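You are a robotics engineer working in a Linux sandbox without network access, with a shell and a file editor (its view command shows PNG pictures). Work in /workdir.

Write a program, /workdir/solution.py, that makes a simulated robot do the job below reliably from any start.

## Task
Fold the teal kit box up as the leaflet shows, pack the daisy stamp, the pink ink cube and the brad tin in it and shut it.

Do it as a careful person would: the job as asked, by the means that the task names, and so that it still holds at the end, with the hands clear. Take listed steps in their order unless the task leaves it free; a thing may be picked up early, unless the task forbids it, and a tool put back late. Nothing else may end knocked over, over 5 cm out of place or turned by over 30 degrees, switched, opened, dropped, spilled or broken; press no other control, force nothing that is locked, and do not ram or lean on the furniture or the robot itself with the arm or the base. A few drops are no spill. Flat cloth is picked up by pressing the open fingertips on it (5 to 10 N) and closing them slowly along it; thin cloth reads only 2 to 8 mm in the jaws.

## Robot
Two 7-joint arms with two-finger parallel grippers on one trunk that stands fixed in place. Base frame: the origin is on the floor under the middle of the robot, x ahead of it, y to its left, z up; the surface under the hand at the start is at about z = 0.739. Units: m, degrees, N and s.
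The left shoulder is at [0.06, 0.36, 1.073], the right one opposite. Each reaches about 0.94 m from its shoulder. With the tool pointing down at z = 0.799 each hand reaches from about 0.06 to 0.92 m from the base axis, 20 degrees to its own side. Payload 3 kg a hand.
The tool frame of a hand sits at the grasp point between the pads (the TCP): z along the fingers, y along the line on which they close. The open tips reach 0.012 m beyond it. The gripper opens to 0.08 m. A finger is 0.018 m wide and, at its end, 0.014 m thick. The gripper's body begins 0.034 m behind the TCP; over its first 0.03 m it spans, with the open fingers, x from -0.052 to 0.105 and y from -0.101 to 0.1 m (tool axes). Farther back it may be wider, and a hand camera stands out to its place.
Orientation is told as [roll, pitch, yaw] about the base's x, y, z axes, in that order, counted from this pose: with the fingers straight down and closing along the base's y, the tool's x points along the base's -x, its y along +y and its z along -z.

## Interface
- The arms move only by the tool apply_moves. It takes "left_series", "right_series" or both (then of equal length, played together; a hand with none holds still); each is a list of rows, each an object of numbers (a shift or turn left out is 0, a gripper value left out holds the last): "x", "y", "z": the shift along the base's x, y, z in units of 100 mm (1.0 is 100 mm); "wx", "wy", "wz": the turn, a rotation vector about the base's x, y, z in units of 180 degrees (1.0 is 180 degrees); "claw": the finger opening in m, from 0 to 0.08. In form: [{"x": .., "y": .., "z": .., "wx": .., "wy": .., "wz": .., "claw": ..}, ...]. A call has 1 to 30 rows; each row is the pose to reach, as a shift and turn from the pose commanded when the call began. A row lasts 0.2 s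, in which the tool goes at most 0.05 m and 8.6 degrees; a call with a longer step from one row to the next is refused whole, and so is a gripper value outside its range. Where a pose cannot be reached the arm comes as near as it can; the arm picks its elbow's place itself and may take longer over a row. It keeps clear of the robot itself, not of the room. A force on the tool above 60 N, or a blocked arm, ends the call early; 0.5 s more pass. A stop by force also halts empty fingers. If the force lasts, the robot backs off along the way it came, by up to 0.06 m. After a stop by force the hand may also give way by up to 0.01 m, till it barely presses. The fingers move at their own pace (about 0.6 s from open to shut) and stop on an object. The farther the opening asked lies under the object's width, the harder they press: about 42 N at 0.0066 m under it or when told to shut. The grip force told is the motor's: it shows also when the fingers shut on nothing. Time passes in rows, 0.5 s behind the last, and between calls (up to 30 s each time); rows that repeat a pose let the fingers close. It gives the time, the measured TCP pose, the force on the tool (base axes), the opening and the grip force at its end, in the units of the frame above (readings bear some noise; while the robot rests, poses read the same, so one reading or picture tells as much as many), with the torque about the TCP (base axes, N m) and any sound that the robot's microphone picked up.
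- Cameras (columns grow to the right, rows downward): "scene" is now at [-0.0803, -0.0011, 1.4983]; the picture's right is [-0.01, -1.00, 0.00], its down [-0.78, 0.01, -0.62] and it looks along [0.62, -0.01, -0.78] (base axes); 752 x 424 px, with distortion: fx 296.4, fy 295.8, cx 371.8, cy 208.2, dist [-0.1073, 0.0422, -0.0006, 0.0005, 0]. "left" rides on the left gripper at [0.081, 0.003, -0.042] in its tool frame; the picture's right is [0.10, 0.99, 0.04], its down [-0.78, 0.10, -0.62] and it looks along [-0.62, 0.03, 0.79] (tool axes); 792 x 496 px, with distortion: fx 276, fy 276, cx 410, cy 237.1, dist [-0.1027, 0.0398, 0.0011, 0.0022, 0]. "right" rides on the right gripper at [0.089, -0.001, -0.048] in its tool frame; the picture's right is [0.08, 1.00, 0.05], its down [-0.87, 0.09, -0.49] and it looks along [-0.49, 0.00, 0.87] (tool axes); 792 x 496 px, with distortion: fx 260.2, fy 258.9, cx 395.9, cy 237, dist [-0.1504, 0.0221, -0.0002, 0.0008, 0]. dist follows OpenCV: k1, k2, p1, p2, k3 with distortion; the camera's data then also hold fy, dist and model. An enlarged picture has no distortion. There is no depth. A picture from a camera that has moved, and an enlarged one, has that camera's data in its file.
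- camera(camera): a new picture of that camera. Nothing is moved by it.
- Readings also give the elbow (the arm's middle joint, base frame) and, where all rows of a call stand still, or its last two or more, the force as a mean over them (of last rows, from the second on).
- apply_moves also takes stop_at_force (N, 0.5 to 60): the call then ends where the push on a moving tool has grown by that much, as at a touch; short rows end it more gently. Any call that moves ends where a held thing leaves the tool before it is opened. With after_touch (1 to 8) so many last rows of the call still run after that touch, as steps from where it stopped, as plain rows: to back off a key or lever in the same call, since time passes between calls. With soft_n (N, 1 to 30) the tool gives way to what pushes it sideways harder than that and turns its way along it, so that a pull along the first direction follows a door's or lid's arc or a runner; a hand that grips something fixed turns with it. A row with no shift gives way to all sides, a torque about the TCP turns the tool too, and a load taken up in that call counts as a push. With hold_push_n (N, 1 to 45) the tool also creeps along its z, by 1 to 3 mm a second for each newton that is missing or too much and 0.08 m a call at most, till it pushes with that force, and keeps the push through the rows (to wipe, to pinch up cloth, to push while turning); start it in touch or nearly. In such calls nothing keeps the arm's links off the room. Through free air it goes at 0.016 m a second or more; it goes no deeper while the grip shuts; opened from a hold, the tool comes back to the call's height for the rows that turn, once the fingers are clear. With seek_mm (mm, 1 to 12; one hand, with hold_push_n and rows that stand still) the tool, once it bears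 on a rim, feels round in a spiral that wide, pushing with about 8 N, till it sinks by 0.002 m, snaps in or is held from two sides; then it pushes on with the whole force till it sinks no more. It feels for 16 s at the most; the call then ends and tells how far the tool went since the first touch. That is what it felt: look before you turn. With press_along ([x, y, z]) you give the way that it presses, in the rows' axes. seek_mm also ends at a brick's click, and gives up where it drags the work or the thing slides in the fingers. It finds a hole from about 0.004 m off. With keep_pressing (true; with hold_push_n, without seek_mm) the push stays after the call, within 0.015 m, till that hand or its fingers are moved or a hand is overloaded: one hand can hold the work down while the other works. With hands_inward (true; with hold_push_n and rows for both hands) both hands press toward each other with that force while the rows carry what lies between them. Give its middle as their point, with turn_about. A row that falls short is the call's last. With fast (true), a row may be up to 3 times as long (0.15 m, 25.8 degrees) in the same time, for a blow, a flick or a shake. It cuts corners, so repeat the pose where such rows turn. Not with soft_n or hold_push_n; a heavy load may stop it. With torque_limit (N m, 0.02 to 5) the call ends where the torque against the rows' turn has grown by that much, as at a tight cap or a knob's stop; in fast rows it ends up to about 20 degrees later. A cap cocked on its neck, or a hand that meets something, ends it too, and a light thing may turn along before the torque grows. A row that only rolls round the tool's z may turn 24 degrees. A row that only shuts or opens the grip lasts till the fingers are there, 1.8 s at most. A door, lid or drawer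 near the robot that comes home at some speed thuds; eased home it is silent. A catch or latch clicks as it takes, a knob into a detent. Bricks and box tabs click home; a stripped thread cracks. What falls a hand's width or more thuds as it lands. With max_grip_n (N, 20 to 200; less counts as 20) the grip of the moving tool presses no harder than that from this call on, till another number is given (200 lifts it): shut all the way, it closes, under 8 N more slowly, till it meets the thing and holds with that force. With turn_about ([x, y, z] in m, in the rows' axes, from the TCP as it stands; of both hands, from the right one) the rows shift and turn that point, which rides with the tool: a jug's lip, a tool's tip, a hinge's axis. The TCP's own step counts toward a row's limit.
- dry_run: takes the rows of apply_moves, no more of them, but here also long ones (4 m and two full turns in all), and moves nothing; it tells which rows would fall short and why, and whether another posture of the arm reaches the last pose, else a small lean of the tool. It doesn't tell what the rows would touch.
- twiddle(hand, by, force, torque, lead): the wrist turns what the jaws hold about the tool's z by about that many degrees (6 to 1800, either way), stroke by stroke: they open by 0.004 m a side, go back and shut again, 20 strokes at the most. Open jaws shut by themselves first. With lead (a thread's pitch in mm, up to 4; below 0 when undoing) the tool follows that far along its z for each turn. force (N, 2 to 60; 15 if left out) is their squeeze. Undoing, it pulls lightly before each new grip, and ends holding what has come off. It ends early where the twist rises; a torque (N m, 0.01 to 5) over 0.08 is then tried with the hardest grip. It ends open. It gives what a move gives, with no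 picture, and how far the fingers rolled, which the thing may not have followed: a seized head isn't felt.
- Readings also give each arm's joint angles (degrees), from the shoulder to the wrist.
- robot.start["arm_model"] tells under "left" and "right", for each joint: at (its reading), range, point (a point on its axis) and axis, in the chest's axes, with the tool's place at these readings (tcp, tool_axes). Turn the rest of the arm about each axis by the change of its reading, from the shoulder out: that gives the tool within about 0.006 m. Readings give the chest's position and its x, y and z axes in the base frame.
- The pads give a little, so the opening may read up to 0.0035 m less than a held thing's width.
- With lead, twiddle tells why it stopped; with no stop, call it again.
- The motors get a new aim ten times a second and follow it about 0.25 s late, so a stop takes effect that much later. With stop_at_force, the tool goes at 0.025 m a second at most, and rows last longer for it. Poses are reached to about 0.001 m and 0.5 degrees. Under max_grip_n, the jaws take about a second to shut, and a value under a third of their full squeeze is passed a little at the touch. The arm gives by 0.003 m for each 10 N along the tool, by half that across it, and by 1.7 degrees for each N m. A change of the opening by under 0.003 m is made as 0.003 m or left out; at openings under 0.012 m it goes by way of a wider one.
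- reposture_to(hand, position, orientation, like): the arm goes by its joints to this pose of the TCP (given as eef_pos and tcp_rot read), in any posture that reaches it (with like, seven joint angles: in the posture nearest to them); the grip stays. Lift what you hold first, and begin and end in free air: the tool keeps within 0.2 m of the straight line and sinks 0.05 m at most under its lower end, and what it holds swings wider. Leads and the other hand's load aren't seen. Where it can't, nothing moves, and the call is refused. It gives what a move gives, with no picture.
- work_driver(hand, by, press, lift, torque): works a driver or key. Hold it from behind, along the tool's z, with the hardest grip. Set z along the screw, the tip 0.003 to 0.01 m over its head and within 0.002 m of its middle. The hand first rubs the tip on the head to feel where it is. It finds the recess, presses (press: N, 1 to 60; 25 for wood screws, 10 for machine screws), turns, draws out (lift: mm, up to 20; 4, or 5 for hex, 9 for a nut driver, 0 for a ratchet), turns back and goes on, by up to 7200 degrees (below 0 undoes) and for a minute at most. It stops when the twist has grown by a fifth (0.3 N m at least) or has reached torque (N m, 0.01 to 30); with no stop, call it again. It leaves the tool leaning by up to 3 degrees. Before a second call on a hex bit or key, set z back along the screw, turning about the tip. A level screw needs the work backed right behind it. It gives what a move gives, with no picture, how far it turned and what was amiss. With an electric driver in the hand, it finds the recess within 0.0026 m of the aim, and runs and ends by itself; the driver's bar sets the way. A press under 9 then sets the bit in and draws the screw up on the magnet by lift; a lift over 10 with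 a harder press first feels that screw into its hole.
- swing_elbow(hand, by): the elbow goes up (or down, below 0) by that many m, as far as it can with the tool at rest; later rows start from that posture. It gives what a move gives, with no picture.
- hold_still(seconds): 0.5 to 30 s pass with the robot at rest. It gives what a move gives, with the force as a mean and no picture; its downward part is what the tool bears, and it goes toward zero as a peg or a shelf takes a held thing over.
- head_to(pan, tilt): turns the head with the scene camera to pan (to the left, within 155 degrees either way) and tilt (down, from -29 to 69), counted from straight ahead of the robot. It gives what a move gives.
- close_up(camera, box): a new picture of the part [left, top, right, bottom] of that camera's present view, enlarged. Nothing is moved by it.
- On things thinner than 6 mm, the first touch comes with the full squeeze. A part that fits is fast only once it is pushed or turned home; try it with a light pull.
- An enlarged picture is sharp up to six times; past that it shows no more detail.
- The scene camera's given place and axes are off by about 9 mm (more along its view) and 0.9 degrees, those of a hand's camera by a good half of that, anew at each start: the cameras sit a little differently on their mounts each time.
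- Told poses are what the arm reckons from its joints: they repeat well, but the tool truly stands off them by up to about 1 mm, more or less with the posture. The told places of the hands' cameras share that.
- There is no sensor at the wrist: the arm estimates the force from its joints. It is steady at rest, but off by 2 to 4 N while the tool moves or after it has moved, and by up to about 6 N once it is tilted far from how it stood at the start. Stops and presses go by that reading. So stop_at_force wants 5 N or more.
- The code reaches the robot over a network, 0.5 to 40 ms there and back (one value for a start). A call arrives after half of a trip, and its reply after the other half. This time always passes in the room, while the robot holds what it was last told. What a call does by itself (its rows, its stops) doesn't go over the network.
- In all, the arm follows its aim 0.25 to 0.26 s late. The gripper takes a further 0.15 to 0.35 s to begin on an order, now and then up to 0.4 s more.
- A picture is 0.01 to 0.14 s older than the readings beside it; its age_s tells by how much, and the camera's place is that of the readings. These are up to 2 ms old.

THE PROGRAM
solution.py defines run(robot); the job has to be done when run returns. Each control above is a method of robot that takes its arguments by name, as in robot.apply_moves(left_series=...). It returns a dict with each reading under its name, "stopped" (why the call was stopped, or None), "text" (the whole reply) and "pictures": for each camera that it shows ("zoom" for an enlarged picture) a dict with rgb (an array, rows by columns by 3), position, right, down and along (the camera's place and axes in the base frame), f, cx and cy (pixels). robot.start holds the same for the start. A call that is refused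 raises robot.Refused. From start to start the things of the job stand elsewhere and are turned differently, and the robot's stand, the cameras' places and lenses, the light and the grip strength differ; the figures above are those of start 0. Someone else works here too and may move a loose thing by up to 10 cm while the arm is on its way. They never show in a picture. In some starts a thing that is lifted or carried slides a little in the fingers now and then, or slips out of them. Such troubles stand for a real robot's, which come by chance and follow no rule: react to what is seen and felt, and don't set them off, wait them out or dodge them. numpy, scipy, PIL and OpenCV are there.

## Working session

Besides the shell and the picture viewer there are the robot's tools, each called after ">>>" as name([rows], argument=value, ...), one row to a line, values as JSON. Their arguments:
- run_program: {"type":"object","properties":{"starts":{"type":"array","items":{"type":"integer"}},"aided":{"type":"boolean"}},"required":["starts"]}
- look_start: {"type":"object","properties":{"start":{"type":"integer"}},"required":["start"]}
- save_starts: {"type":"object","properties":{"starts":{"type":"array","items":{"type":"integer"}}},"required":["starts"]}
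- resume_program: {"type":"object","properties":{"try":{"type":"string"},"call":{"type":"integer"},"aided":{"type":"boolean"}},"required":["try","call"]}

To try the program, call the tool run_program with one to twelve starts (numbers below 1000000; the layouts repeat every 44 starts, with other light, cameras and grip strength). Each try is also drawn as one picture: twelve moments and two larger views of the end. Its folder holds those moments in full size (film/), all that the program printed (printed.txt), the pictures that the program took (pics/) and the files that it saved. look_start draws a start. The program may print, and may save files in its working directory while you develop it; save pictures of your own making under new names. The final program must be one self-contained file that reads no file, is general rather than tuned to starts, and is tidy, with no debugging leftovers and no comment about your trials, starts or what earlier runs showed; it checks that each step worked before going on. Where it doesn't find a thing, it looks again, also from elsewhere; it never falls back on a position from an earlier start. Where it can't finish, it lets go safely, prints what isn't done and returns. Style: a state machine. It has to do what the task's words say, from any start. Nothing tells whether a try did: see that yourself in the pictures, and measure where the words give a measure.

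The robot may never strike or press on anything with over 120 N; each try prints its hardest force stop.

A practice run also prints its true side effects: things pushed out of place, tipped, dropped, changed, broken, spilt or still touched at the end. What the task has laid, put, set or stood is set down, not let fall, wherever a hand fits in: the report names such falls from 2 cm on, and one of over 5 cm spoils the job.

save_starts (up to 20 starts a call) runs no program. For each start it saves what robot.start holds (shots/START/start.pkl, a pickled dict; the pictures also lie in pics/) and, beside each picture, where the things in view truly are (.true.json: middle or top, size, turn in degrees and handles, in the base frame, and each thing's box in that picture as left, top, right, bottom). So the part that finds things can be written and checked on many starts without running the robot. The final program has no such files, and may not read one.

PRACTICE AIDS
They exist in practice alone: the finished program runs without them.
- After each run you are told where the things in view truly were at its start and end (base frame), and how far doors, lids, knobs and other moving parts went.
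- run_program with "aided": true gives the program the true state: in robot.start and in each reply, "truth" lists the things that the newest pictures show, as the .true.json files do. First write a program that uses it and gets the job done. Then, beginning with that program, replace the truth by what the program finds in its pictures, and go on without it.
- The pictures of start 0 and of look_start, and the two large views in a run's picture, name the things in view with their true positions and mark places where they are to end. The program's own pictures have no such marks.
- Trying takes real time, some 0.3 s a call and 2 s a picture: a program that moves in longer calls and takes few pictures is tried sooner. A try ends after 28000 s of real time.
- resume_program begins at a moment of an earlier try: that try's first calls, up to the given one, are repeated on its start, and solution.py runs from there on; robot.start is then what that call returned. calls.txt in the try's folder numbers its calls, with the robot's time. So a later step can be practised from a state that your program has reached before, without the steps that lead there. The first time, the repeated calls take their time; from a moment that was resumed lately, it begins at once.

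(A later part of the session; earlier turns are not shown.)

```bash
cd /workdir; J=/tmp/bash_jobs.1000/b5a968d85bb7; ls $J; cat $J/rc; echo ---; cat $J/stdout | tail -80; echo ---; cat $J/stderr | tail; diff -r bak/src074 src
```

```text
pid
stderr
stdout
waiter
---
---
diff -r bak/src074/b_card.py src/b_card.py
5c5
< BACK_HINGE = np.array([0, 71.6, HALF_CARD])
---
> FRONT_HINGE, BACK_HINGE = np.array([[0, -71.6, HALF_CARD], [0, 71.6, HALF_CARD]])
diff -r bak/src074/g_bench.py src/g_bench.py
77c77
<             self.arms.grip(hand, min(gap + 14, 80))
---
>             self.arms.grip(hand, np.clip(gap + 14, 50, 80))
diff -r bak/src074/h_job.py src/h_job.py
25,26c25,26
< def front_finger(point, lean=0.0, aside=0.0, inner=False):
<     """Puts the outer or the inner edge of the left hand's leading fingertip at a point, in line with the left tab."""
---
> def front_finger(point, lean=0.0, aside=0.0, rear=False):
>     """Puts the forward edge of the left hand's leading or rear fingertip at a point, in line with the left tab."""
28c28
<     edge = (-SPREAD / 2 if inner else SPREAD / 2 + FINGER) * np.sign(axes[1, 1])
---
>     edge = (-SPREAD / 2 if rear else SPREAD / 2 + FINGER) * np.sign(axes[1, 1])
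34c34
<     return (np.array([0, -71.6, HALF_CARD]) + 49.1 * rising(180 - front) + 6.7 * rising(180 - front - top / 2)
---
>     return (FRONT_HINGE + 49.1 * rising(180 - front) + 6.7 * rising(180 - front - top / 2)
115a116
>         """The other hand is canted as for sliding the blank, since the floor shifts a little under it."""
119c120
<         self.crease(hand, f"{hand} side", 0, 138, ((-25 * s, 0, 3), tool(90 + 90 * s, 10), 60))
---
>         self.crease(hand, f"{hand} side", 0, 138, ((-25 * s, -24, 6), rx(-7) @ tool(90 + 90 * s, 10), 20))
131c132
<         if abs(wrap(self.box["yaw"] - SIDES_SITE.yaws[1])) > 35:
---
>         if self.box["front"] > 25 or abs(wrap(self.box["yaw"] - SIDES_SITE.yaws[1])) > 35:
169a171
>         A wall that is rolled already is raised by the rear finger. Each pinch takes the tabs nearer to the slots.
177a180,182
>         def raising(front):
>             return front_finger(FRONT_HINGE + 42 * rising(180 - front) + 2 * rising(270 - front), 35, 15, rear=True)
> 
183c188
<         inside = [front_finger((0, -74, height), 15, 15, inner=True) for height in (36, 14)]
---
>         inside = [front_finger((0, -74, height), 15, 15, rear=True) for height in (36, 14)]
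191c196
<         else:
---
>         elif rolled < 75:
194c199,203
<         self.go("left", [rolling(90, max(a, rolled)) for a in range(55, 96, 5)])
---
>         else:
>             way = [raising(a) for a in np.linspace(min(start, 50), 90, 12)]
>             self.go("left", [shifted(way[0], (0, -30, 5)), *way], step=8)
>         if rolled < 75:
>             self.go("left", [rolling(90, max(a, rolled)) for a in range(55, 96, 5)])
200c209
<         for height in (10, 3, 10, 3):
---
>         for height in (10, 3) * 6:cat: /tmp/bash_jobs.1000/b5a968d85bb7/rc: No such file or directory
```

```bash
cd /workdir; cat b.sh; ls; wc -l src/*.py
```

```text
#!/bin/bash
# ./b.sh            final build;   ./b.sh dev "OPT=dict(...)" [RUN STATE-NAME]   build with dev hook
cd /workdir; cat src/*.py > solution.py
if [ "$1" = dev ]; then
python3 - >> solution.py <<F
import glob,pickle,base64,sys
print("""OPT=dict($2)""")
blob=None
if "$3":
    d=glob.glob('runs/$3*')[0]; L=[l.split('|') for l in open(d+'/states.txt') if "$4" in l.split('|')[1]]
    n,name,blob=L[${5:-0}]; print('resume',d,'call',n,name,file=sys.stderr); blob=blob.strip()
print('BLOB=',repr(blob))
F
cat dev/hook.py >> solution.py; fi
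python3 -c "
import ast,builtins,sys
src=open('solution.py').read(); t=ast.parse(src)
d={n.id for n in ast.walk(t) if isinstance(n,ast.Name) and not isinstance(n.ctx,ast.Load)}|{n.name for n in ast.walk(t) if isinstance(n,(ast.FunctionDef,ast.ClassDef,ast.ExceptHandler))}|{n.arg for n in ast.walk(t) if isinstance(n,ast.arg)}|{(a.asname or a.name) for n in ast.walk(t) if isinstance(n,(ast.Import,ast.ImportFrom)) for a in n.names}|set(dir(builtins))
u={n.id for n in ast.walk(t) if isinstance(n,ast.Name)}-d
if u: print('UNDEFINED',u)
"
__pycache__
b.sh
bak
dev
lg.sh
mk.sh
mk40.sh
ms.sh
pics
runs
sb.sh
shots
solution.py
src
start0
tr.sh
x.sh
  104 src/a_base.py
   90 src/b_card.py
  257 src/c_arms.py
  234 src/d_vision.py
  153 src/e_room.py
   67 src/f_goods.py
  272 src/g_bench.py
  286 src/h_job.py
  137 src/i_pack.py
   72 src/j_run.py
 1672 total
```

```bash
cd /workdir; ps aux | grep -c mock2; cat src/a_base.py src/b_card.py src/c_arms.py
```

```text
3
"""Folds the teal kit box, packs the stamp, the ink cube and the tin in it and shuts it.

Lengths are in mm, angles in degrees. A pose is a pair (position, rotation matrix). The box frame lies on
the table under the middle of the box's floor, with y toward the lid and z up.
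"""
import contextlib
import itertools
from collections import Counter, namedtuple
from functools import partial

import cv2
import numpy as np
from scipy.optimize import least_squares
from scipy.spatial.distance import cdist
from scipy.spatial.transform import Rotation

SIDE = {"left": -1, "right": 1}
HAND = {-1: "left", 1: "right"}
UP = np.array([0.0, 0.0, 1.0])


class Setback(Exception):
    """A step did not go as planned; it may be tried again."""


class OutOfReach(Setback):
    """An arm stopped short of a pose without having touched anything."""


# ---------------------------------------------------------------------------------------------- geometry

def sind(angle):
    return np.sin(np.radians(angle))


def cosd(angle):
    return np.cos(np.radians(angle))


def wrap(angle):
    return (angle + 180) % 360 - 180


def bearing(vector):
    return np.degrees(np.arctan2(vector[1], vector[0]))


def length(vectors):
    return np.linalg.norm(vectors, axis=-1)


def unit(vectors):
    return vectors / np.maximum(length(vectors), 1e-9)[..., None]


def dot(a, b):
    return (a * b).sum(-1)


def turn(vector):
    return Rotation.from_rotvec(np.radians(vector)).as_matrix()


def turn_vector(matrix):
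    return np.degrees(Rotation.from_matrix(matrix).as_rotvec())


def rx(angle):
    return turn([angle, 0, 0])


def ry(angle):
    return turn([0, angle, 0])


def rz(angle):
    return turn([0, 0, angle])


def heading(angle):
    return np.array([cosd(angle), sind(angle), 0.0])


def flat(points):
    """Spots on the table as complex numbers."""
    return np.asarray(points)[..., :2] @ [1, 1j]


def inside_by(spots, borders):
    """How far the spots lie inside all the borders, each given by its outward bearing and its distance."""
    return np.min([far - (spots * np.exp(-1j * np.radians(way))).real for way, far in borders], 0)


def around(corners, spacing):
    """Points along a closed polygon."""
    corners = np.asarray(corners, float)
    return np.concatenate([np.linspace(a, b, int(length(b - a) / spacing) + 1, endpoint=False)
                           for a, b in zip(corners, np.roll(corners, -1, 0))])


def mirrored(half):
    return half + [(-x, y) for x, y in half[::-1]]


# ---------------------------------------------------------------------------------------------- the card

Panel = namedtuple("Panel", "parent hinge axis outline cut")
HALF_CARD = 1.5
FRONT_HINGE, BACK_HINGE = np.array([[0, -71.6, HALF_CARD], [0, 71.6, HALF_CARD]])
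WALL, LID = 48.9, 133.0
FRONT_Y, RIM = -68.3, 52.0


def cutting_pattern():
    """The panels as the blank lies flat; cut lists the edges that show the brown core of the card."""
    panels = {
        "floor": Panel(None, None, None, mirrored([(86.5, -71.6), (86.5, 71.6)]), ()),
        "front": Panel("floor", (0, -71.6), (-1, 0), mirrored([(86.4, -120.7), (86.4, -71.6)]), ()),
        "top": Panel("front", (0, -120.7), (-1, 0), mirrored([(84.4, -127.4), (84.4, -120.7)]), ()),
        "inner": Panel("top", (0, -127.4), (-1, 0), mirrored([(81.8, -175), (84.2, -127.4)]), ()),
        "back": Panel("floor", (0, 71.6), (1, 0), mirrored([(86.4, 71.6), (86.4, 120.5)]), ()),
        "lid": Panel("back", (0, 120.5), (1, 0), mirrored([(82, 120.5), (82, 253.5)]), ()),
        "flap": Panel("lid", (0, 253.5), (1, 0), mirrored([(76.8, 253.5), (64.5, 293.3)]), (1,)),
    }
    wing = [(81.8, 127), (95.5, 132.2), (106, 142.7), (122.2, 171), (122.2, 229.8), (81.8, 247)]
    ear = [(89.8, 68.2), (133.2, 68.2), (133.2, 105), (122.4, 124.6), (89.8, 124.6)]
    side = [(86.5, -68.2), (135.5, -68.2), (135.5, 68.2), (86.5, 68.2)]
    tab = [(30, -175), (33.3, -178), (63.5, -178), (67, -175)]
    for hand, s in SIDE.items():
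        panels[f"{hand} side"] = Panel("floor", (s * 86.5, 0), (0, -s), np.multiply(side, (s, 1)), (1,))
        panels[f"{hand} wing"] = Panel("lid", (s * 81.8, 0), (0, -s), np.multiply(wing, (s, 1)), (3,))
        panels[f"{hand} tab"] = Panel("inner", (0, -175), (-1, 0), np.multiply(tab, (s, 1)), ())
        for end, e in (("front", -1), ("back", 1)):
            panels[f"{hand} {end} ear"] = Panel(f"{hand} side", (0, e * 68.2), (e, 0), np.multiply(ear, (s, e)), (1,))
    return {name: panel._replace(outline=np.c_[panel.outline, np.zeros(len(panel.outline))])
            for name, panel in panels.items()}


PANELS = cutting_pattern()
FRONT_EARS, BACK_EARS = ("left front ear", "right front ear"), ("left back ear", "right back ear")
REAR = ("back", "lid")


def flat_blank(x, y, z, yaw):
    """A state of the box: its place, whether the tray is tipped back onto the lid, and each crease's angle."""
    return {"x": x, "y": y, "z": z, "yaw": yaw, "tipped": False, **dict.fromkeys(PANELS, 0.0)}


def box_frame(box):
    return np.array([box["x"], box["y"], box["z"]]), rz(box["yaw"])


def compose(outer, inner):
    return outer[0] + outer[1] @ inner[0], outer[1] @ inner[1]


def pivot(point, matrix):
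    """The motion that turns by the matrix about the point."""
    return point - matrix @ point, matrix


def panel_frames(box):
    floor = compose(box_frame(box), pivot(BACK_HINGE, rx(-box["back"] * box["tipped"])))
    frames = {"floor": compose(floor, (HALF_CARD * UP, np.eye(3)))}
    hinged = [(name, panel) for name, panel in PANELS.items() if panel.parent]
    bends = turn([np.append(panel.axis, 0) * box[name] for name, panel in hinged])
    for (name, panel), bend in zip(hinged, bends):
        frames[name] = compose(frames[panel.parent], pivot(np.append(panel.hinge, 0), bend))
    return frames


def panel_corners(box):
    return [PANELS[name].outline @ axes.T + origin for name, (origin, axes) in panel_frames(box).items()]


def edge_normals(outline):
    normals = unit(np.cross(np.roll(outline, -1, 0) - outline, UP))
    return normals * np.sign(dot(normals, outline - outline.mean(0)))[:, None]


def first_hit(frames, eye, rays):
    """How far each unit ray from the eye goes before it meets a face of the card."""
    nearest = np.full(len(rays), np.inf)
    for name, (origin, axes) in frames.items():
        outline = PANELS[name].outline
        normals = edge_normals(outline)
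        start, ways = (eye - origin) @ axes, rays @ axes
        for face in (-HALF_CARD, HALF_CARD):
            far = (face - start[2]) / (ways[:, 2] + 1e-12)
            inside = ((start + ways * far[:, None]) @ normals.T <= dot(normals, outline)).all(1)
            nearest = np.where(inside & (far > 0), np.minimum(nearest, far), nearest)
    return nearest


# ---------------------------------------------------------------------------------------------- the arms

FINGER, TIP = 14.0, 12.0
TOOL_AT_ZERO = np.diag([-1.0, 1.0, -1.0])
GIVE_PER_NEWTON = 0.33
NEAR_POSTURE = 80
ELBOW_ROOM = 270, 690  # The arms stay inside this border until the table's end has been seen.


def tool(camera, lean=0.0):
    """Fingers down, the hand's camera toward the given bearing; a positive lean tips the hand toward it."""
    return rz(camera) @ ry(lean) @ np.diag([1.0, -1.0, -1.0])


def put(point, axes, on_tool=(0, 0, TIP)):
    """The pose that puts a point of the tool, by default the middle of the tips, at the given point."""
    return np.asarray(point, float) - axes @ np.asarray(on_tool, float), axes


def put_corner(point, axes, toward):
    """The same for the centre of that rounded corner of the tips, 4 mm in radius, which leads the given way."""
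    return put(point, axes, (4.75 * np.sign(axes[:, 0] @ toward), 0, TIP - 4))


def put_back(point, axes, toward, gap=0.0):
    """The same for the outer edge of that fingertip which leads the given way."""
    return put(point, axes, (0, (gap / 2 + FINGER) * np.sign(axes[:, 1] @ toward), TIP))


def shifted(pose, shift):
    return pose[0] + shift, pose[1]


def between(a, b, share):
    return a[0] + (b[0] - a[0]) * share, turn(turn_vector(b[1] @ a[1].T) * share) @ a[1]


def signed_angle(a, b, axis):
    return np.degrees(np.arctan2(dot(np.cross(a, b), axis), dot(a, b)))


class Arms:
    """Moves the hands along poses in the base frame and keeps the latest readings."""

    def __init__(self, robot):
        self.robot = robot
        self.reading = robot.start
        self.clicks = 0
        self.aim = {hand: self.pose(hand) for hand in SIDE}
        self.unsure, self.pushing, self.swept = set(), {}, {}
        self.wall, self.shyness, self.swing = ELBOW_ROOM, 0, 30
        model, chest = robot.start["arm_model"], np.array(robot.start["chest position"])
        self.shoulder = {hand: 1000 * (chest + model[hand]["point"][0]) for hand in SIDE}
        self.limits = {hand: np.array(model[hand]["range"]) for hand in SIDE}

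    def call(self, control, **arguments):
        try:
            reply = getattr(self.robot, control)(**arguments)
        except self.robot.Refused as refusal:
            raise Setback(f"{control} was refused: {refusal}") from refusal
        if "left_eef_pos" in reply:
            self.reading = reply
        self.clicks += sum(line.count("click") for line in reply["text"].splitlines() if "heard" in line)
        if "other arm" in reply["text"] or "robot's body" in reply["text"]:
            self.swing = min(self.swing + 12, 54)
        if "blocked" in (reply["stopped"] or ""):
            self.shyness = min(self.shyness + 30, 60)
        return reply

    def off_wall(self, points):
        return inside_by(flat(points), [self.wall]) - self.shyness

    def pose(self, hand):
        axes = Rotation.from_euler("xyz", self.reading[f"{hand}_tcp_rot"], degrees=True).as_matrix()
        return 1000 * np.array(self.reading[f"{hand}_eef_pos"]), axes @ TOOL_AT_ZERO

    def force(self, hand):
        return np.array(self.reading[f"{hand}_ft_force"])

    def gap(self, hand):
        return 1000 * self.reading[f"{hand}_finger_gap"]

    def wait(self, seconds):
        """Rests; a hand that has had to give way meanwhile takes up its push again."""
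        if self.call("hold_still", seconds=seconds)["stopped"]:
            self.restart(SIDE)
            for hand, force in list(self.pushing.items()):
                self.press(hand, force, rows=5)

    def restart(self, hands):
        for hand in hands:
            self.aim[hand] = self.pose(hand)
            self.unsure.add(hand)

    def play(self, series, **options):
        """One call of rows. Returns why it ended early, if it did; the aims then restart from the readings."""
        reply = self.call("apply_moves", **{f"{hand}_series": rows for hand, rows in series.items()}, **options)
        self.pushing = {hand: force for hand, force in self.pushing.items() if hand not in series}
        why = reply["stopped"] or ("a pose was out of reach" if "short by" in reply["text"] else None)
        if why:
            self.restart(SIDE if reply["stopped"] else series)
        return why

    def rows(self, paths, step, swing):
        """Cuts the paths into equally many rows of at most step mm and swing degrees."""
        count = max(map(len, paths.values()), default=0)
        paths = {hand: [self.aim[hand], *path, *path[-1:] * (count - len(path))] for hand, path in paths.items()}
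        rows = {hand: [] for hand in paths}
        for i in range(count):
            legs = [path[i:i + 2] for path in paths.values()]
            parts = max(max(length(b[0] - a[0]) / step, length(turn_vector(b[1] @ a[1].T)) / swing) for a, b in legs)
            for hand, (a, b) in zip(paths, legs):
                rows[hand] += [between(a, b, share) for share in np.linspace(0, 1, int(parts) + 2)[1:]]
        return rows

    def row(self, hand, pose, gap):
        place, axes = self.aim[hand]
        values = np.r_[(pose[0] - place) / 100, turn_vector(pose[1] @ axes.T) / 180]
        row = dict(zip(("x", "y", "z", "wx", "wy", "wz"), values.tolist()))
        return row if gap is None else {**row, "claw": gap / 1000}

    def move(self, paths, gaps=None, step=40, swing=8, guard=None):
        """Follows the paths. With a guard in newtons it tells whether a touch ended them; other stops raise."""
        paths = {hand: path if isinstance(path, list) else [path] for hand, path in paths.items()}
        for hand in self.unsure & set(paths):
            if length(self.force(hand)) < 6:
                self.aim[hand] = self.pose(hand)
                self.unsure.discard(hand)
        rows = self.rows(paths, step, swing)
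        options = {"stop_at_force": guard} if guard else {}
        while any(rows.values()):
            why = self.play({hand: [self.row(hand, pose, (gaps or {}).get(hand)) for pose in poses[:30]]
                             for hand, poses in rows.items()}, **options)
            done = 30
            if why is None:
                self.aim.update({hand: poses[:30][-1] for hand, poses in rows.items()})
            elif "left the tool" in why:
                hand = max(rows, key=lambda h: length(rows[h][:30][-1][0] - rows[h][0][0]))
                done = int(np.argmin([length(pose[0] - self.aim[hand][0]) for pose in rows[hand][:30]]))
            elif "reach" in why:
                raise OutOfReach(why)
            elif guard:
                return True
            else:
                raise Setback(why)
            rows = {hand: poses[done:] for hand, poses in rows.items()}
            if why:
                rows = self.rows(rows, step, swing)
        return False

    def lower(self, hand, pose):
        """Sinks slowly to the pose, or until it is stopped twice at one height. Returns how far it stays above."""
        for _ in range(6):
            before = self.pose(hand)[0][2]
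            if not self.move({hand: pose}, step=2.5, guard=11) or self.pose(hand)[0][2] > before - 2:
                break
        return self.pose(hand)[0][2] - pose[0][2]

    def grip(self, hand, gap, force=200):
        for _ in range(2):
            if not self.play({hand: [{"claw": gap / 1000}] * 2}, max_grip_n=force):
                break

    def press(self, hand, force, gap=None, rows=3, keep=True):
        """Lets the hand sink until it bears down with the force."""
        row = {} if gap is None else {"claw": gap / 1000}
        why = self.play({hand: [row] * rows}, hold_push_n=force, keep_pressing=keep, press_along=[0, 0, -1])
        if why and "left the tool" not in why:
            raise Setback(why)
        place = np.append(self.aim[hand][0][:2], self.pose(hand)[0][2] - GIVE_PER_NEWTON * force)
        self.aim[hand] = place, self.aim[hand][1]
        self.unsure.add(hand)
        if keep:
            self.pushing[hand] = force

    def postures(self, hand, pose):
        """Joint angles that reach the pose, their merits, and for each the middles of the wrist's housings.

        A good posture has room to the joints' limits, to the wall and to where the other arm is going to work.
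        """
        s, (low, high), (place, axes) = SIDE[hand], self.limits[hand].T, pose
        roll, down = np.arange(low[6], high[6], 0.25), axes[:, 2]
        offset = np.outer(sind(s * roll), axes[:, 1]) - np.outer(cosd(roll), axes[:, 0])
        centre, hinge = place - 207 * down - 88 * offset, np.cross(offset, down)
        upper, fore = np.hypot(316, 82.5), np.hypot(384, 82.5)
        wrist, far = unit(centre - self.shoulder[hand]), length(centre - self.shoulder[hand])
        with np.errstate(invalid="ignore"):
            at_shoulder = np.arccos((upper**2 + far**2 - fore**2) / (2 * upper * far)) + np.arctan2(82.5, 316)
            at_wrist = np.arccos((fore**2 + far**2 - upper**2) / (2 * fore * far)) + np.arctan2(82.5, 384)
            spread = np.arccos(np.cos(at_wrist) / np.hypot(wrist @ down, dot(wrist, offset)))
        found = []
        for branch, forward in itertools.product((1, -1), (1, -1)):
            bend = np.arctan2(wrist @ down, dot(wrist, offset)) + branch * spread
            forearm = np.cos(bend)[:, None] * offset + np.sin(bend)[:, None] * down
            elbow = unit(np.cross(wrist, forearm))
            arm = np.cos(at_shoulder)[:, None] * wrist + np.sin(at_shoulder)[:, None] * np.cross(wrist, elbow)
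            pan, top = bearing(forward * arm.T), self.shoulder[hand] + 316 * arm
            bulges = [top, *(top - 82.5 * np.cross(arm, elbow) + k * elbow for k in (-65, 65))]
            found.append(np.c_[s * pan, forward * np.degrees(np.arccos(np.clip(arm[:, 2], -1, 1))),
                               s * signed_angle(np.c_[-sind(pan), cosd(pan), 0 * pan], elbow, arm),
                               np.degrees(at_shoulder + at_wrist),
                               s * signed_angle(elbow, hinge, forearm),
                               wrap(17 - np.degrees(bend)) + 73, roll,
                               s * signed_angle(unit(np.cross(UP, wrist)), elbow, wrist) - (far - 580).clip(0) / 8,
                               self.off_wall(bulges).min(0) - 60,
                               centre, centre + 88 * offset, centre + 80 * s * hinge,
                               centre + 70 * s * hinge - 150 * forearm])
        found = np.concatenate(found)
        found = found[np.isfinite(found).all(1)]
        found = found[np.abs(found[:, 4]) < 120]
        if not len(found):
            return np.array([self.reading[f"{hand}_joint angles"]]), np.array([-np.inf]), np.zeros((1, 4, 3))
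        joints, swing, off_wall, housings = found[:, :7], found[:, 7], found[:, 8], found[:, 9:].reshape(-1, 4, 3)
        room = np.c_[joints - low, high - joints, joints[:, 3] - 30].min(1)
        awkward = np.abs(swing - self.swing) + (75 - off_wall).clip(0) + 3 * (55 - off_wall).clip(0)
        if HAND[-s] in self.swept:
            off_arm = cdist(housings.reshape(-1, 3), self.swept[HAND[-s]]).reshape(len(found), -1).min(1)
            awkward += 1.5 * (135 - off_arm).clip(0, 70)
        return joints, np.minimum(room, 20) - 3 * (4 - room).clip(0) - awkward / 3, housings

    def best_posture(self, hand, poses, within=np.inf):
        """That posture for the first pose which stays best along the others: its merit, joints and wrist's way."""
        choices, merit, housings = self.postures(hand, poses[0])
        merit -= (length(choices - self.reading[f"{hand}_joint angles"]) - within).clip(0)
        joints, ways = choices, [housings]
        for (a, b), share in itertools.product(zip(poses, poses[1:]), (1 / 3, 2 / 3, 1)):
            options, merits, housings = self.postures(hand, between(a, b, share))
            steps = cdist(joints, options)
            joints = options[steps.argmin(1)]
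            ways.append(housings[steps.argmin(1)])
            merit = np.minimum(merit, merits[steps.argmin(1)] - (steps.min(1) - 60).clip(0))
        return merit.max(), choices[merit.argmax()], np.concatenate(ways, 1)[merit.argmax()]

    def reserve(self, hand, poses, within=np.inf):
        """Notes the room that the wrist needs for the poses, for the other arm to keep out of. Returns the joints."""
        _, joints, self.swept[hand] = self.best_posture(hand, poses, within)
        return joints

    def take_posture(self, hand, pose, work=(), within=np.inf):
        """Goes to the pose by the joints, turning them within a limit, to a posture that suits the work to come."""
        like = self.reserve(hand, [pose, *work], within)
        angles = Rotation.from_matrix(pose[1] @ TOOL_AT_ZERO).as_euler("xyz", degrees=True)
        try:
            reply = self.call("reposture_to", hand=hand, position=(pose[0] / 1000).tolist(),
                              orientation=angles.tolist(), like=like.tolist())
        except Setback:
            if within <= NEAR_POSTURE:
                raise
            self.take_posture(hand, pose, work, NEAR_POSTURE)
            return
        self.unsure.discard(hand)
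        self.pushing.pop(hand, None)
        self.aim[hand] = self.pose(hand) if reply["stopped"] else pose
        if reply["stopped"]:
            raise Setback(reply["stopped"])
```

```bash
cd /workdir; cat src/g_bench.py
```

```text
# ---------------------------------------------------------------------------------------------- the workbench

ROUGH_TABLE_HEIGHT = 739.0
TRAVEL_HEIGHT = 215.0
HEAD_PANS, HEAD_TILT = (-10, -22, 2), 52
WHEN_LOCKED = {"top": 86, "inner": 94, "left side": 89, "right side": 89, **dict.fromkeys(FRONT_EARS, 90)}


class Bench:
    """Keeps track of the box and moves the hands about it. Poses are given in the box frame."""

    def __init__(self, robot):
        self.arms = Arms(robot)
        self.mounts = {camera: np.zeros(6) for camera in ("scene", *SIDE)}
        self.box, self.doubted = flat_blank(500, 0, ROUGH_TABLE_HEIGHT, 0), flat_blank(0, 0, 0, 0)
        self.table = self.overview = None
        self.head_pans = itertools.cycle(HEAD_PANS)
        self.goods, self.packed = {}, set()

    @property
    def locked(self):
        return self.arms.clicks >= 2

    def world(self, pose):
        return compose(box_frame(self.box), pose)

    def local(self, pose):
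        origin, axes = box_frame(self.box)
        return (pose[0] - origin) @ axes, axes.T @ pose[1]

    def go(self, hand, path, gap=None, **options):
        path = path if isinstance(path, list) else [path]
        return self.arms.move({hand: [self.world(pose) for pose in path]}, {hand: gap}, **options)

    def approach(self, hand, pose, gap, work=()):
        """Comes down to the pose from high on the hand's own side, in a posture that suits the work."""
        poses = [self.world(each) for each in (pose, *work)]
        self.arms.take_posture(hand, self.above(hand, poses[0]), [*poses, self.above(hand, poses[-1])])
        try:
            self.go(hand, pose, gap)
        except OutOfReach:
            self.arms.take_posture(hand, poses[0], poses[1:], NEAR_POSTURE)

    def above(self, hand, pose):
        (x, y, z), axes = pose
        return self.roomy(hand, np.array([x, y - 55 * SIDE[hand], max(z, self.box["z"] + TRAVEL_HEIGHT)]), axes)

    def roomy(self, hand, place, axes):
        """The pose in free air, moved away from the wall and from the hand's own shoulder where these are near."""
        place = place + [0, max(170 - self.arms.off_wall(place), 0), 0]
        ahead, aside, _ = place - 200 * axes[:, 2] - self.arms.shoulder[hand]
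        return place + [max(np.sqrt(max(360**2 - aside**2, 0)) - ahead, 0), 0, 0], axes

    def rise(self, *hands):
        """Lifts the hands straight up and then aside; an arm that runs out of reach goes on by its joints."""
        paths = {}
        for hand in hands:
            self.arms.swept.pop(hand, None)
            pose = self.arms.pose(hand)
            way = self.box["z"] + TRAVEL_HEIGHT - pose[0][2]
            if way > 10:
                paths[hand] = [shifted(pose, way / 2 * UP), self.above(hand, pose)]
        try:
            self.arms.move(paths)
        except OutOfReach:
            for hand, path in paths.items():
                with contextlib.suppress(OutOfReach):
                    self.arms.move({hand: path})
                self.arms.take_posture(hand, path[-1], within=NEAR_POSTURE)

    def release(self, hand):
        """Sets down what the hand holds, opens it and draws it away."""
        (place, axes), gap = self.arms.pose(hand), self.arms.gap(hand)
        if self.arms.reading[f"{hand}_grip_force"] > 8 and gap > 1:
            if 25 < gap < 56:
                self.arms.lower(hand, (np.append(place[:2], self.box["z"] + 16), axes))
            self.arms.grip(hand, np.clip(gap + 14, 50, 80))
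        if place[2] < self.box["z"] + 180:
            with contextlib.suppress(OutOfReach):
                self.arms.move({hand: shifted(self.arms.pose(hand), 25 * (UP - axes[:, 2]))}, step=8)

    def let_go(self):
        """Frees both hands. One that pins the card down goes last, unless it is in the other's way."""
        hands = sorted(SIDE, key=lambda hand: self.arms.force(hand)[2])
        try:
            self.release(hands[0])
            self.release(hands[1])
        except Setback:
            self.release(hands[1])
            self.rise(hands[1])
            self.release(hands[0])
        self.rise(*SIDE)

    def park(self, *hands):
        self.rise(*hands)
        for hand in hands:
            place = np.array([480, -450 * SIDE[hand], self.box["z"] + 280])
            self.arms.take_posture(hand, (place, tool(-130 * SIDE[hand])))

    def feel(self, hand, pose, leeway=3):
        """How much higher than the pose the hand meets something firm."""
        self.go(hand, shifted(pose, leeway * UP), step=25)
        for depth in range(6 - leeway, 7 + leeway, 3):
            self.go(hand, shifted(pose, -depth * UP), step=1)
            height = self.arms.pose(hand)[0][2] - self.world(pose)[0][2]
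            if height + depth > 1.8 and self.arms.force(hand)[2] > 4:
                return height
        raise Setback(f"the {hand} hand felt nothing under it")

    def feel_table(self, hand, pose):
        """The same for the bare table beside the card. What is met there instead is kept clear of from then on."""
        self.go(hand, shifted(pose, 32 * UP), step=25)
        if self.arms.lower(hand, self.world(shifted(pose, 2 * UP))) > 2.5:
            self.table.things.append(self.arms.pose(hand)[0] + oblong(44, 44))
            raise Setback("something lies beside the card")
        return self.feel(hand, pose)

    def hold(self, hand, spot, axes, gap, force=28):
        """Pins the card down at the spot; the push stays until the hand moves again."""
        pose = put_corner(np.add(spot, (0, 0, 7)), axes, -UP)
        self.approach(hand, shifted(pose, 75 * UP), gap, [pose])
        self.go(hand, [shifted(pose, -depth * UP) for depth in range(6)], step=25)
        self.arms.press(hand, force, rows=5)
        if self.arms.pose(hand)[0][2] < self.world(pose)[0][2] - 8:
            raise Setback(f"the {hand} hand missed what it was to hold")

    def view(self, camera):
        return View(camera, self.arms.call("camera", camera=camera)["pictures"][camera], self.mounts[camera])

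    def close_up(self, points):
        pixels = self.overview.project(points)
        frame = np.clip([pixels.min(0) - 22, pixels.max(0) + 22], 0, self.overview.size - 1).astype(int)
        reply = self.arms.call("close_up", camera="scene", box=frame.ravel().tolist())
        return View("scene", reply["pictures"]["zoom"], self.mounts["scene"])

    def view_all_round(self, twist=0, height=240):
        """Pictures of the box from the head and from both hands, which stand back on opposite sides of it."""
        corners = np.concatenate(panel_corners(self.box))
        middle = (corners.min(0) + corners.max(0)) / 2
        self.rise(*SIDE)
        aside = {}
        for hand in sorted(SIDE, key=lambda h: SIDE[h] * (middle - self.arms.pose(h)[0])[1]):
            camera = twist - 90 * SIDE[hand]
            x, y, _ = middle + (height - 20) * heading(camera)
            place = np.array([np.clip(x, 360, 660), y, self.box["z"] + height])
            aside[hand] = self.roomy(hand, place - [0, 110 * SIDE[hand], 0], tool(camera))
            self.arms.take_posture(hand, self.roomy(hand, place, tool(camera)), [aside[hand]])
        self.arms.move(dict(self.arms.aim), dict.fromkeys(SIDE, 80))
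        self.arms.wait(0.5)
        views = [self.close_up(corners), self.view("left"), self.view("right")]
        self.arms.move(aside)
        return views

    def survey(self, *creases):
        """Measures where the box is and how far the creases are folded."""
        if self.locked:
            self.box.update(WHEN_LOCKED)
        hidden = FRONT_EARS * int(self.box["front"] > 25) + ("top",) * self.locked
        creases = tuple(name for name in creases if name not in hidden)
        for doubtful in ((), REAR, ("front", *REAR)):
            views = self.view_all_round()
            box = measure_box(views, self.box, tuple(dict.fromkeys(creases + doubtful)))
            if overlap(views, box) > 0.8 and edge_support(views, box) > 0.55:
                self.box = box
                return
            self.box = search_box(self.view("scene"), box)
        raise Setback("the box is not to be made out")

    def glance(self, hand):
        """Checks from where the hand hovers that the box is still in its place, and follows a small shift.

        A place that was doubted before has since been borne out by a survey.
        """
        self.arms.wait(0.5)
        views = [self.view(hand)]
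        box = fit_edges(views, self.box, spans=(14, 7, 4), slack=0.1)
        if edge_support(views, box) > 0.25:
            self.box = box if apart(box, self.box) > 5 else self.box
        elif apart(self.box, self.doubted) > 6:
            self.doubted = dict(self.box)
            raise Setback("the box seems to have been moved")

    def look_round(self):
        """Finds the blank and the table, feels its height and calibrates the cameras on the blank's outline."""
        self.park(*SIDE)
        self.arms.call("head_to", pan=next(self.head_pans), tilt=HEAD_TILT)
        self.arms.wait(0.5)
        self.overview = self.view("scene")
        self.box = search_box(self.overview, self.box)
        if overlap([self.overview], self.box) < 0.7:
            raise Setback("the flat box is not in sight")
        middle = put((0, 0, 2 * HALF_CARD), tool(-120 - self.box["yaw"]))
        self.approach("right", shifted(middle, 80 * UP), 0)
        self.box["z"] += self.feel("right", middle, leeway=25)
        views = [view for place in ((45, 215), (-45, 215), (0, 260)) for view in self.view_all_round(*place)]
        box = fit_silhouette([view for view in views if view.camera in SIDE], self.box)
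        fit_edges([view for view in views if view.camera == "scene"], box, (), self.mounts, spans=(90, 60, 40))
        box = fit_edges(views, box, mounts=self.mounts, spans=(20, 12, 6, 3))
        if min(edge_support([view], box) for view in views) < 0.4:
            raise Setback("the pictures of the flat box do not agree")
        self.box = box
        self.overview.remount(self.mounts["scene"])
        self.table = Table(self.overview, search_box(self.overview, box))
        self.arms.wall = self.table.wall

    def way_to(self, site):
        return self.table.way_to(site, {**self.box, "tipped": False}, self.arms.shoulder)

    def slide_blank(self, site):
        """Slides the flat blank to the site, a part of a turn at a time.

        Each hand is canted so that only one fingertip bears on the card, which keeps it from chattering.
        """
        for _ in range(6):
            places = self.way_to(site)
            if len(places) == 1:
                return
            places = places[np.abs(places[:, 2] - places[0, 2]) < 60]
            across = -90 - (places[0, 2] + places[-1, 2]) / 2
            grips = {hand: put_back((*spot, -2), tool(across + 90 - 90 * SIDE[hand]) @ rx(-8), -UP)
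                     for hand, spot in self.table.finger_spots(places, self.arms.shoulder).items()}
            for hand, pose in grips.items():
                self.approach(hand, shifted(pose, 70 * UP), 0, self.carried(pose, places))
            self.glance("left")
            for height, step in ((9, 25), (0, 2)):
                self.arms.move({hand: self.world(shifted(grips[hand], height * UP)) for hand in SIDE}, step=step)
            self.steer(grips, places, step=3)
            self.survey()
        raise Setback("the blank would not slide into place")

    def moved(self, pose, place):
        """Where a pose comes to be when the box is taken to the place."""
        return self.local(compose(box_frame({**self.box, **dict(zip(PLACE, place))}), pose))

    def carried(self, pose, places):
        """A few of the poses that it passes when the box is taken along the places."""
        return [self.moved(pose, places[i]) for i in np.linspace(0, len(places) - 1, 5).astype(int)]

    def steer(self, grips, places, step=40):
        """Takes the box along the places with the hands that are on it."""
        if len(places) > 1:
            paths = {hand: [self.world(self.moved(pose, place)) for place in places] for hand, pose in grips.items()}
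            self.arms.move(paths, step=step)
            self.box.update(zip(PLACE, places[-1]))

    def pinch(self, grasp, work=()):
        """The right hand takes a wall of the box between its fingers."""
        self.park("left")
        self.approach("right", shifted(grasp, -105 * grasp[1][:, 2]), 40, [grasp, *work])
        self.glance("right")
        self.go("right", grasp, step=15)
        self.arms.grip("right", 0)
        if not 0.8 < self.arms.gap("right") < 14:
            raise Setback("the fingers missed the wall")

    def unpinch(self, grasp):
        self.arms.grip("right", 40)
        self.go("right", shifted(grasp, -60 * grasp[1][:, 2]), step=20)

    def drag_to(self, site):
        """Takes the half-folded box to the site by its right side, unless that comes too near the shoulder."""
        places = self.way_to(site)
        if len(places) > 1:
            s = 1 if np.abs(placed([(86.5, 0)], places) - flat(self.arms.shoulder["right"])).min() > 410 else -1
            side = np.array([s * 86.5, 0, HALF_CARD]), ry(s * (90 - self.box[f"{HAND[s]} side"]))
            grasp = compose(side, (34 * UP, tool(90)))
            self.pinch(grasp, self.carried(grasp, places))
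            self.steer({"right": grasp}, places)
            self.unpinch(grasp)
            self.survey()
```

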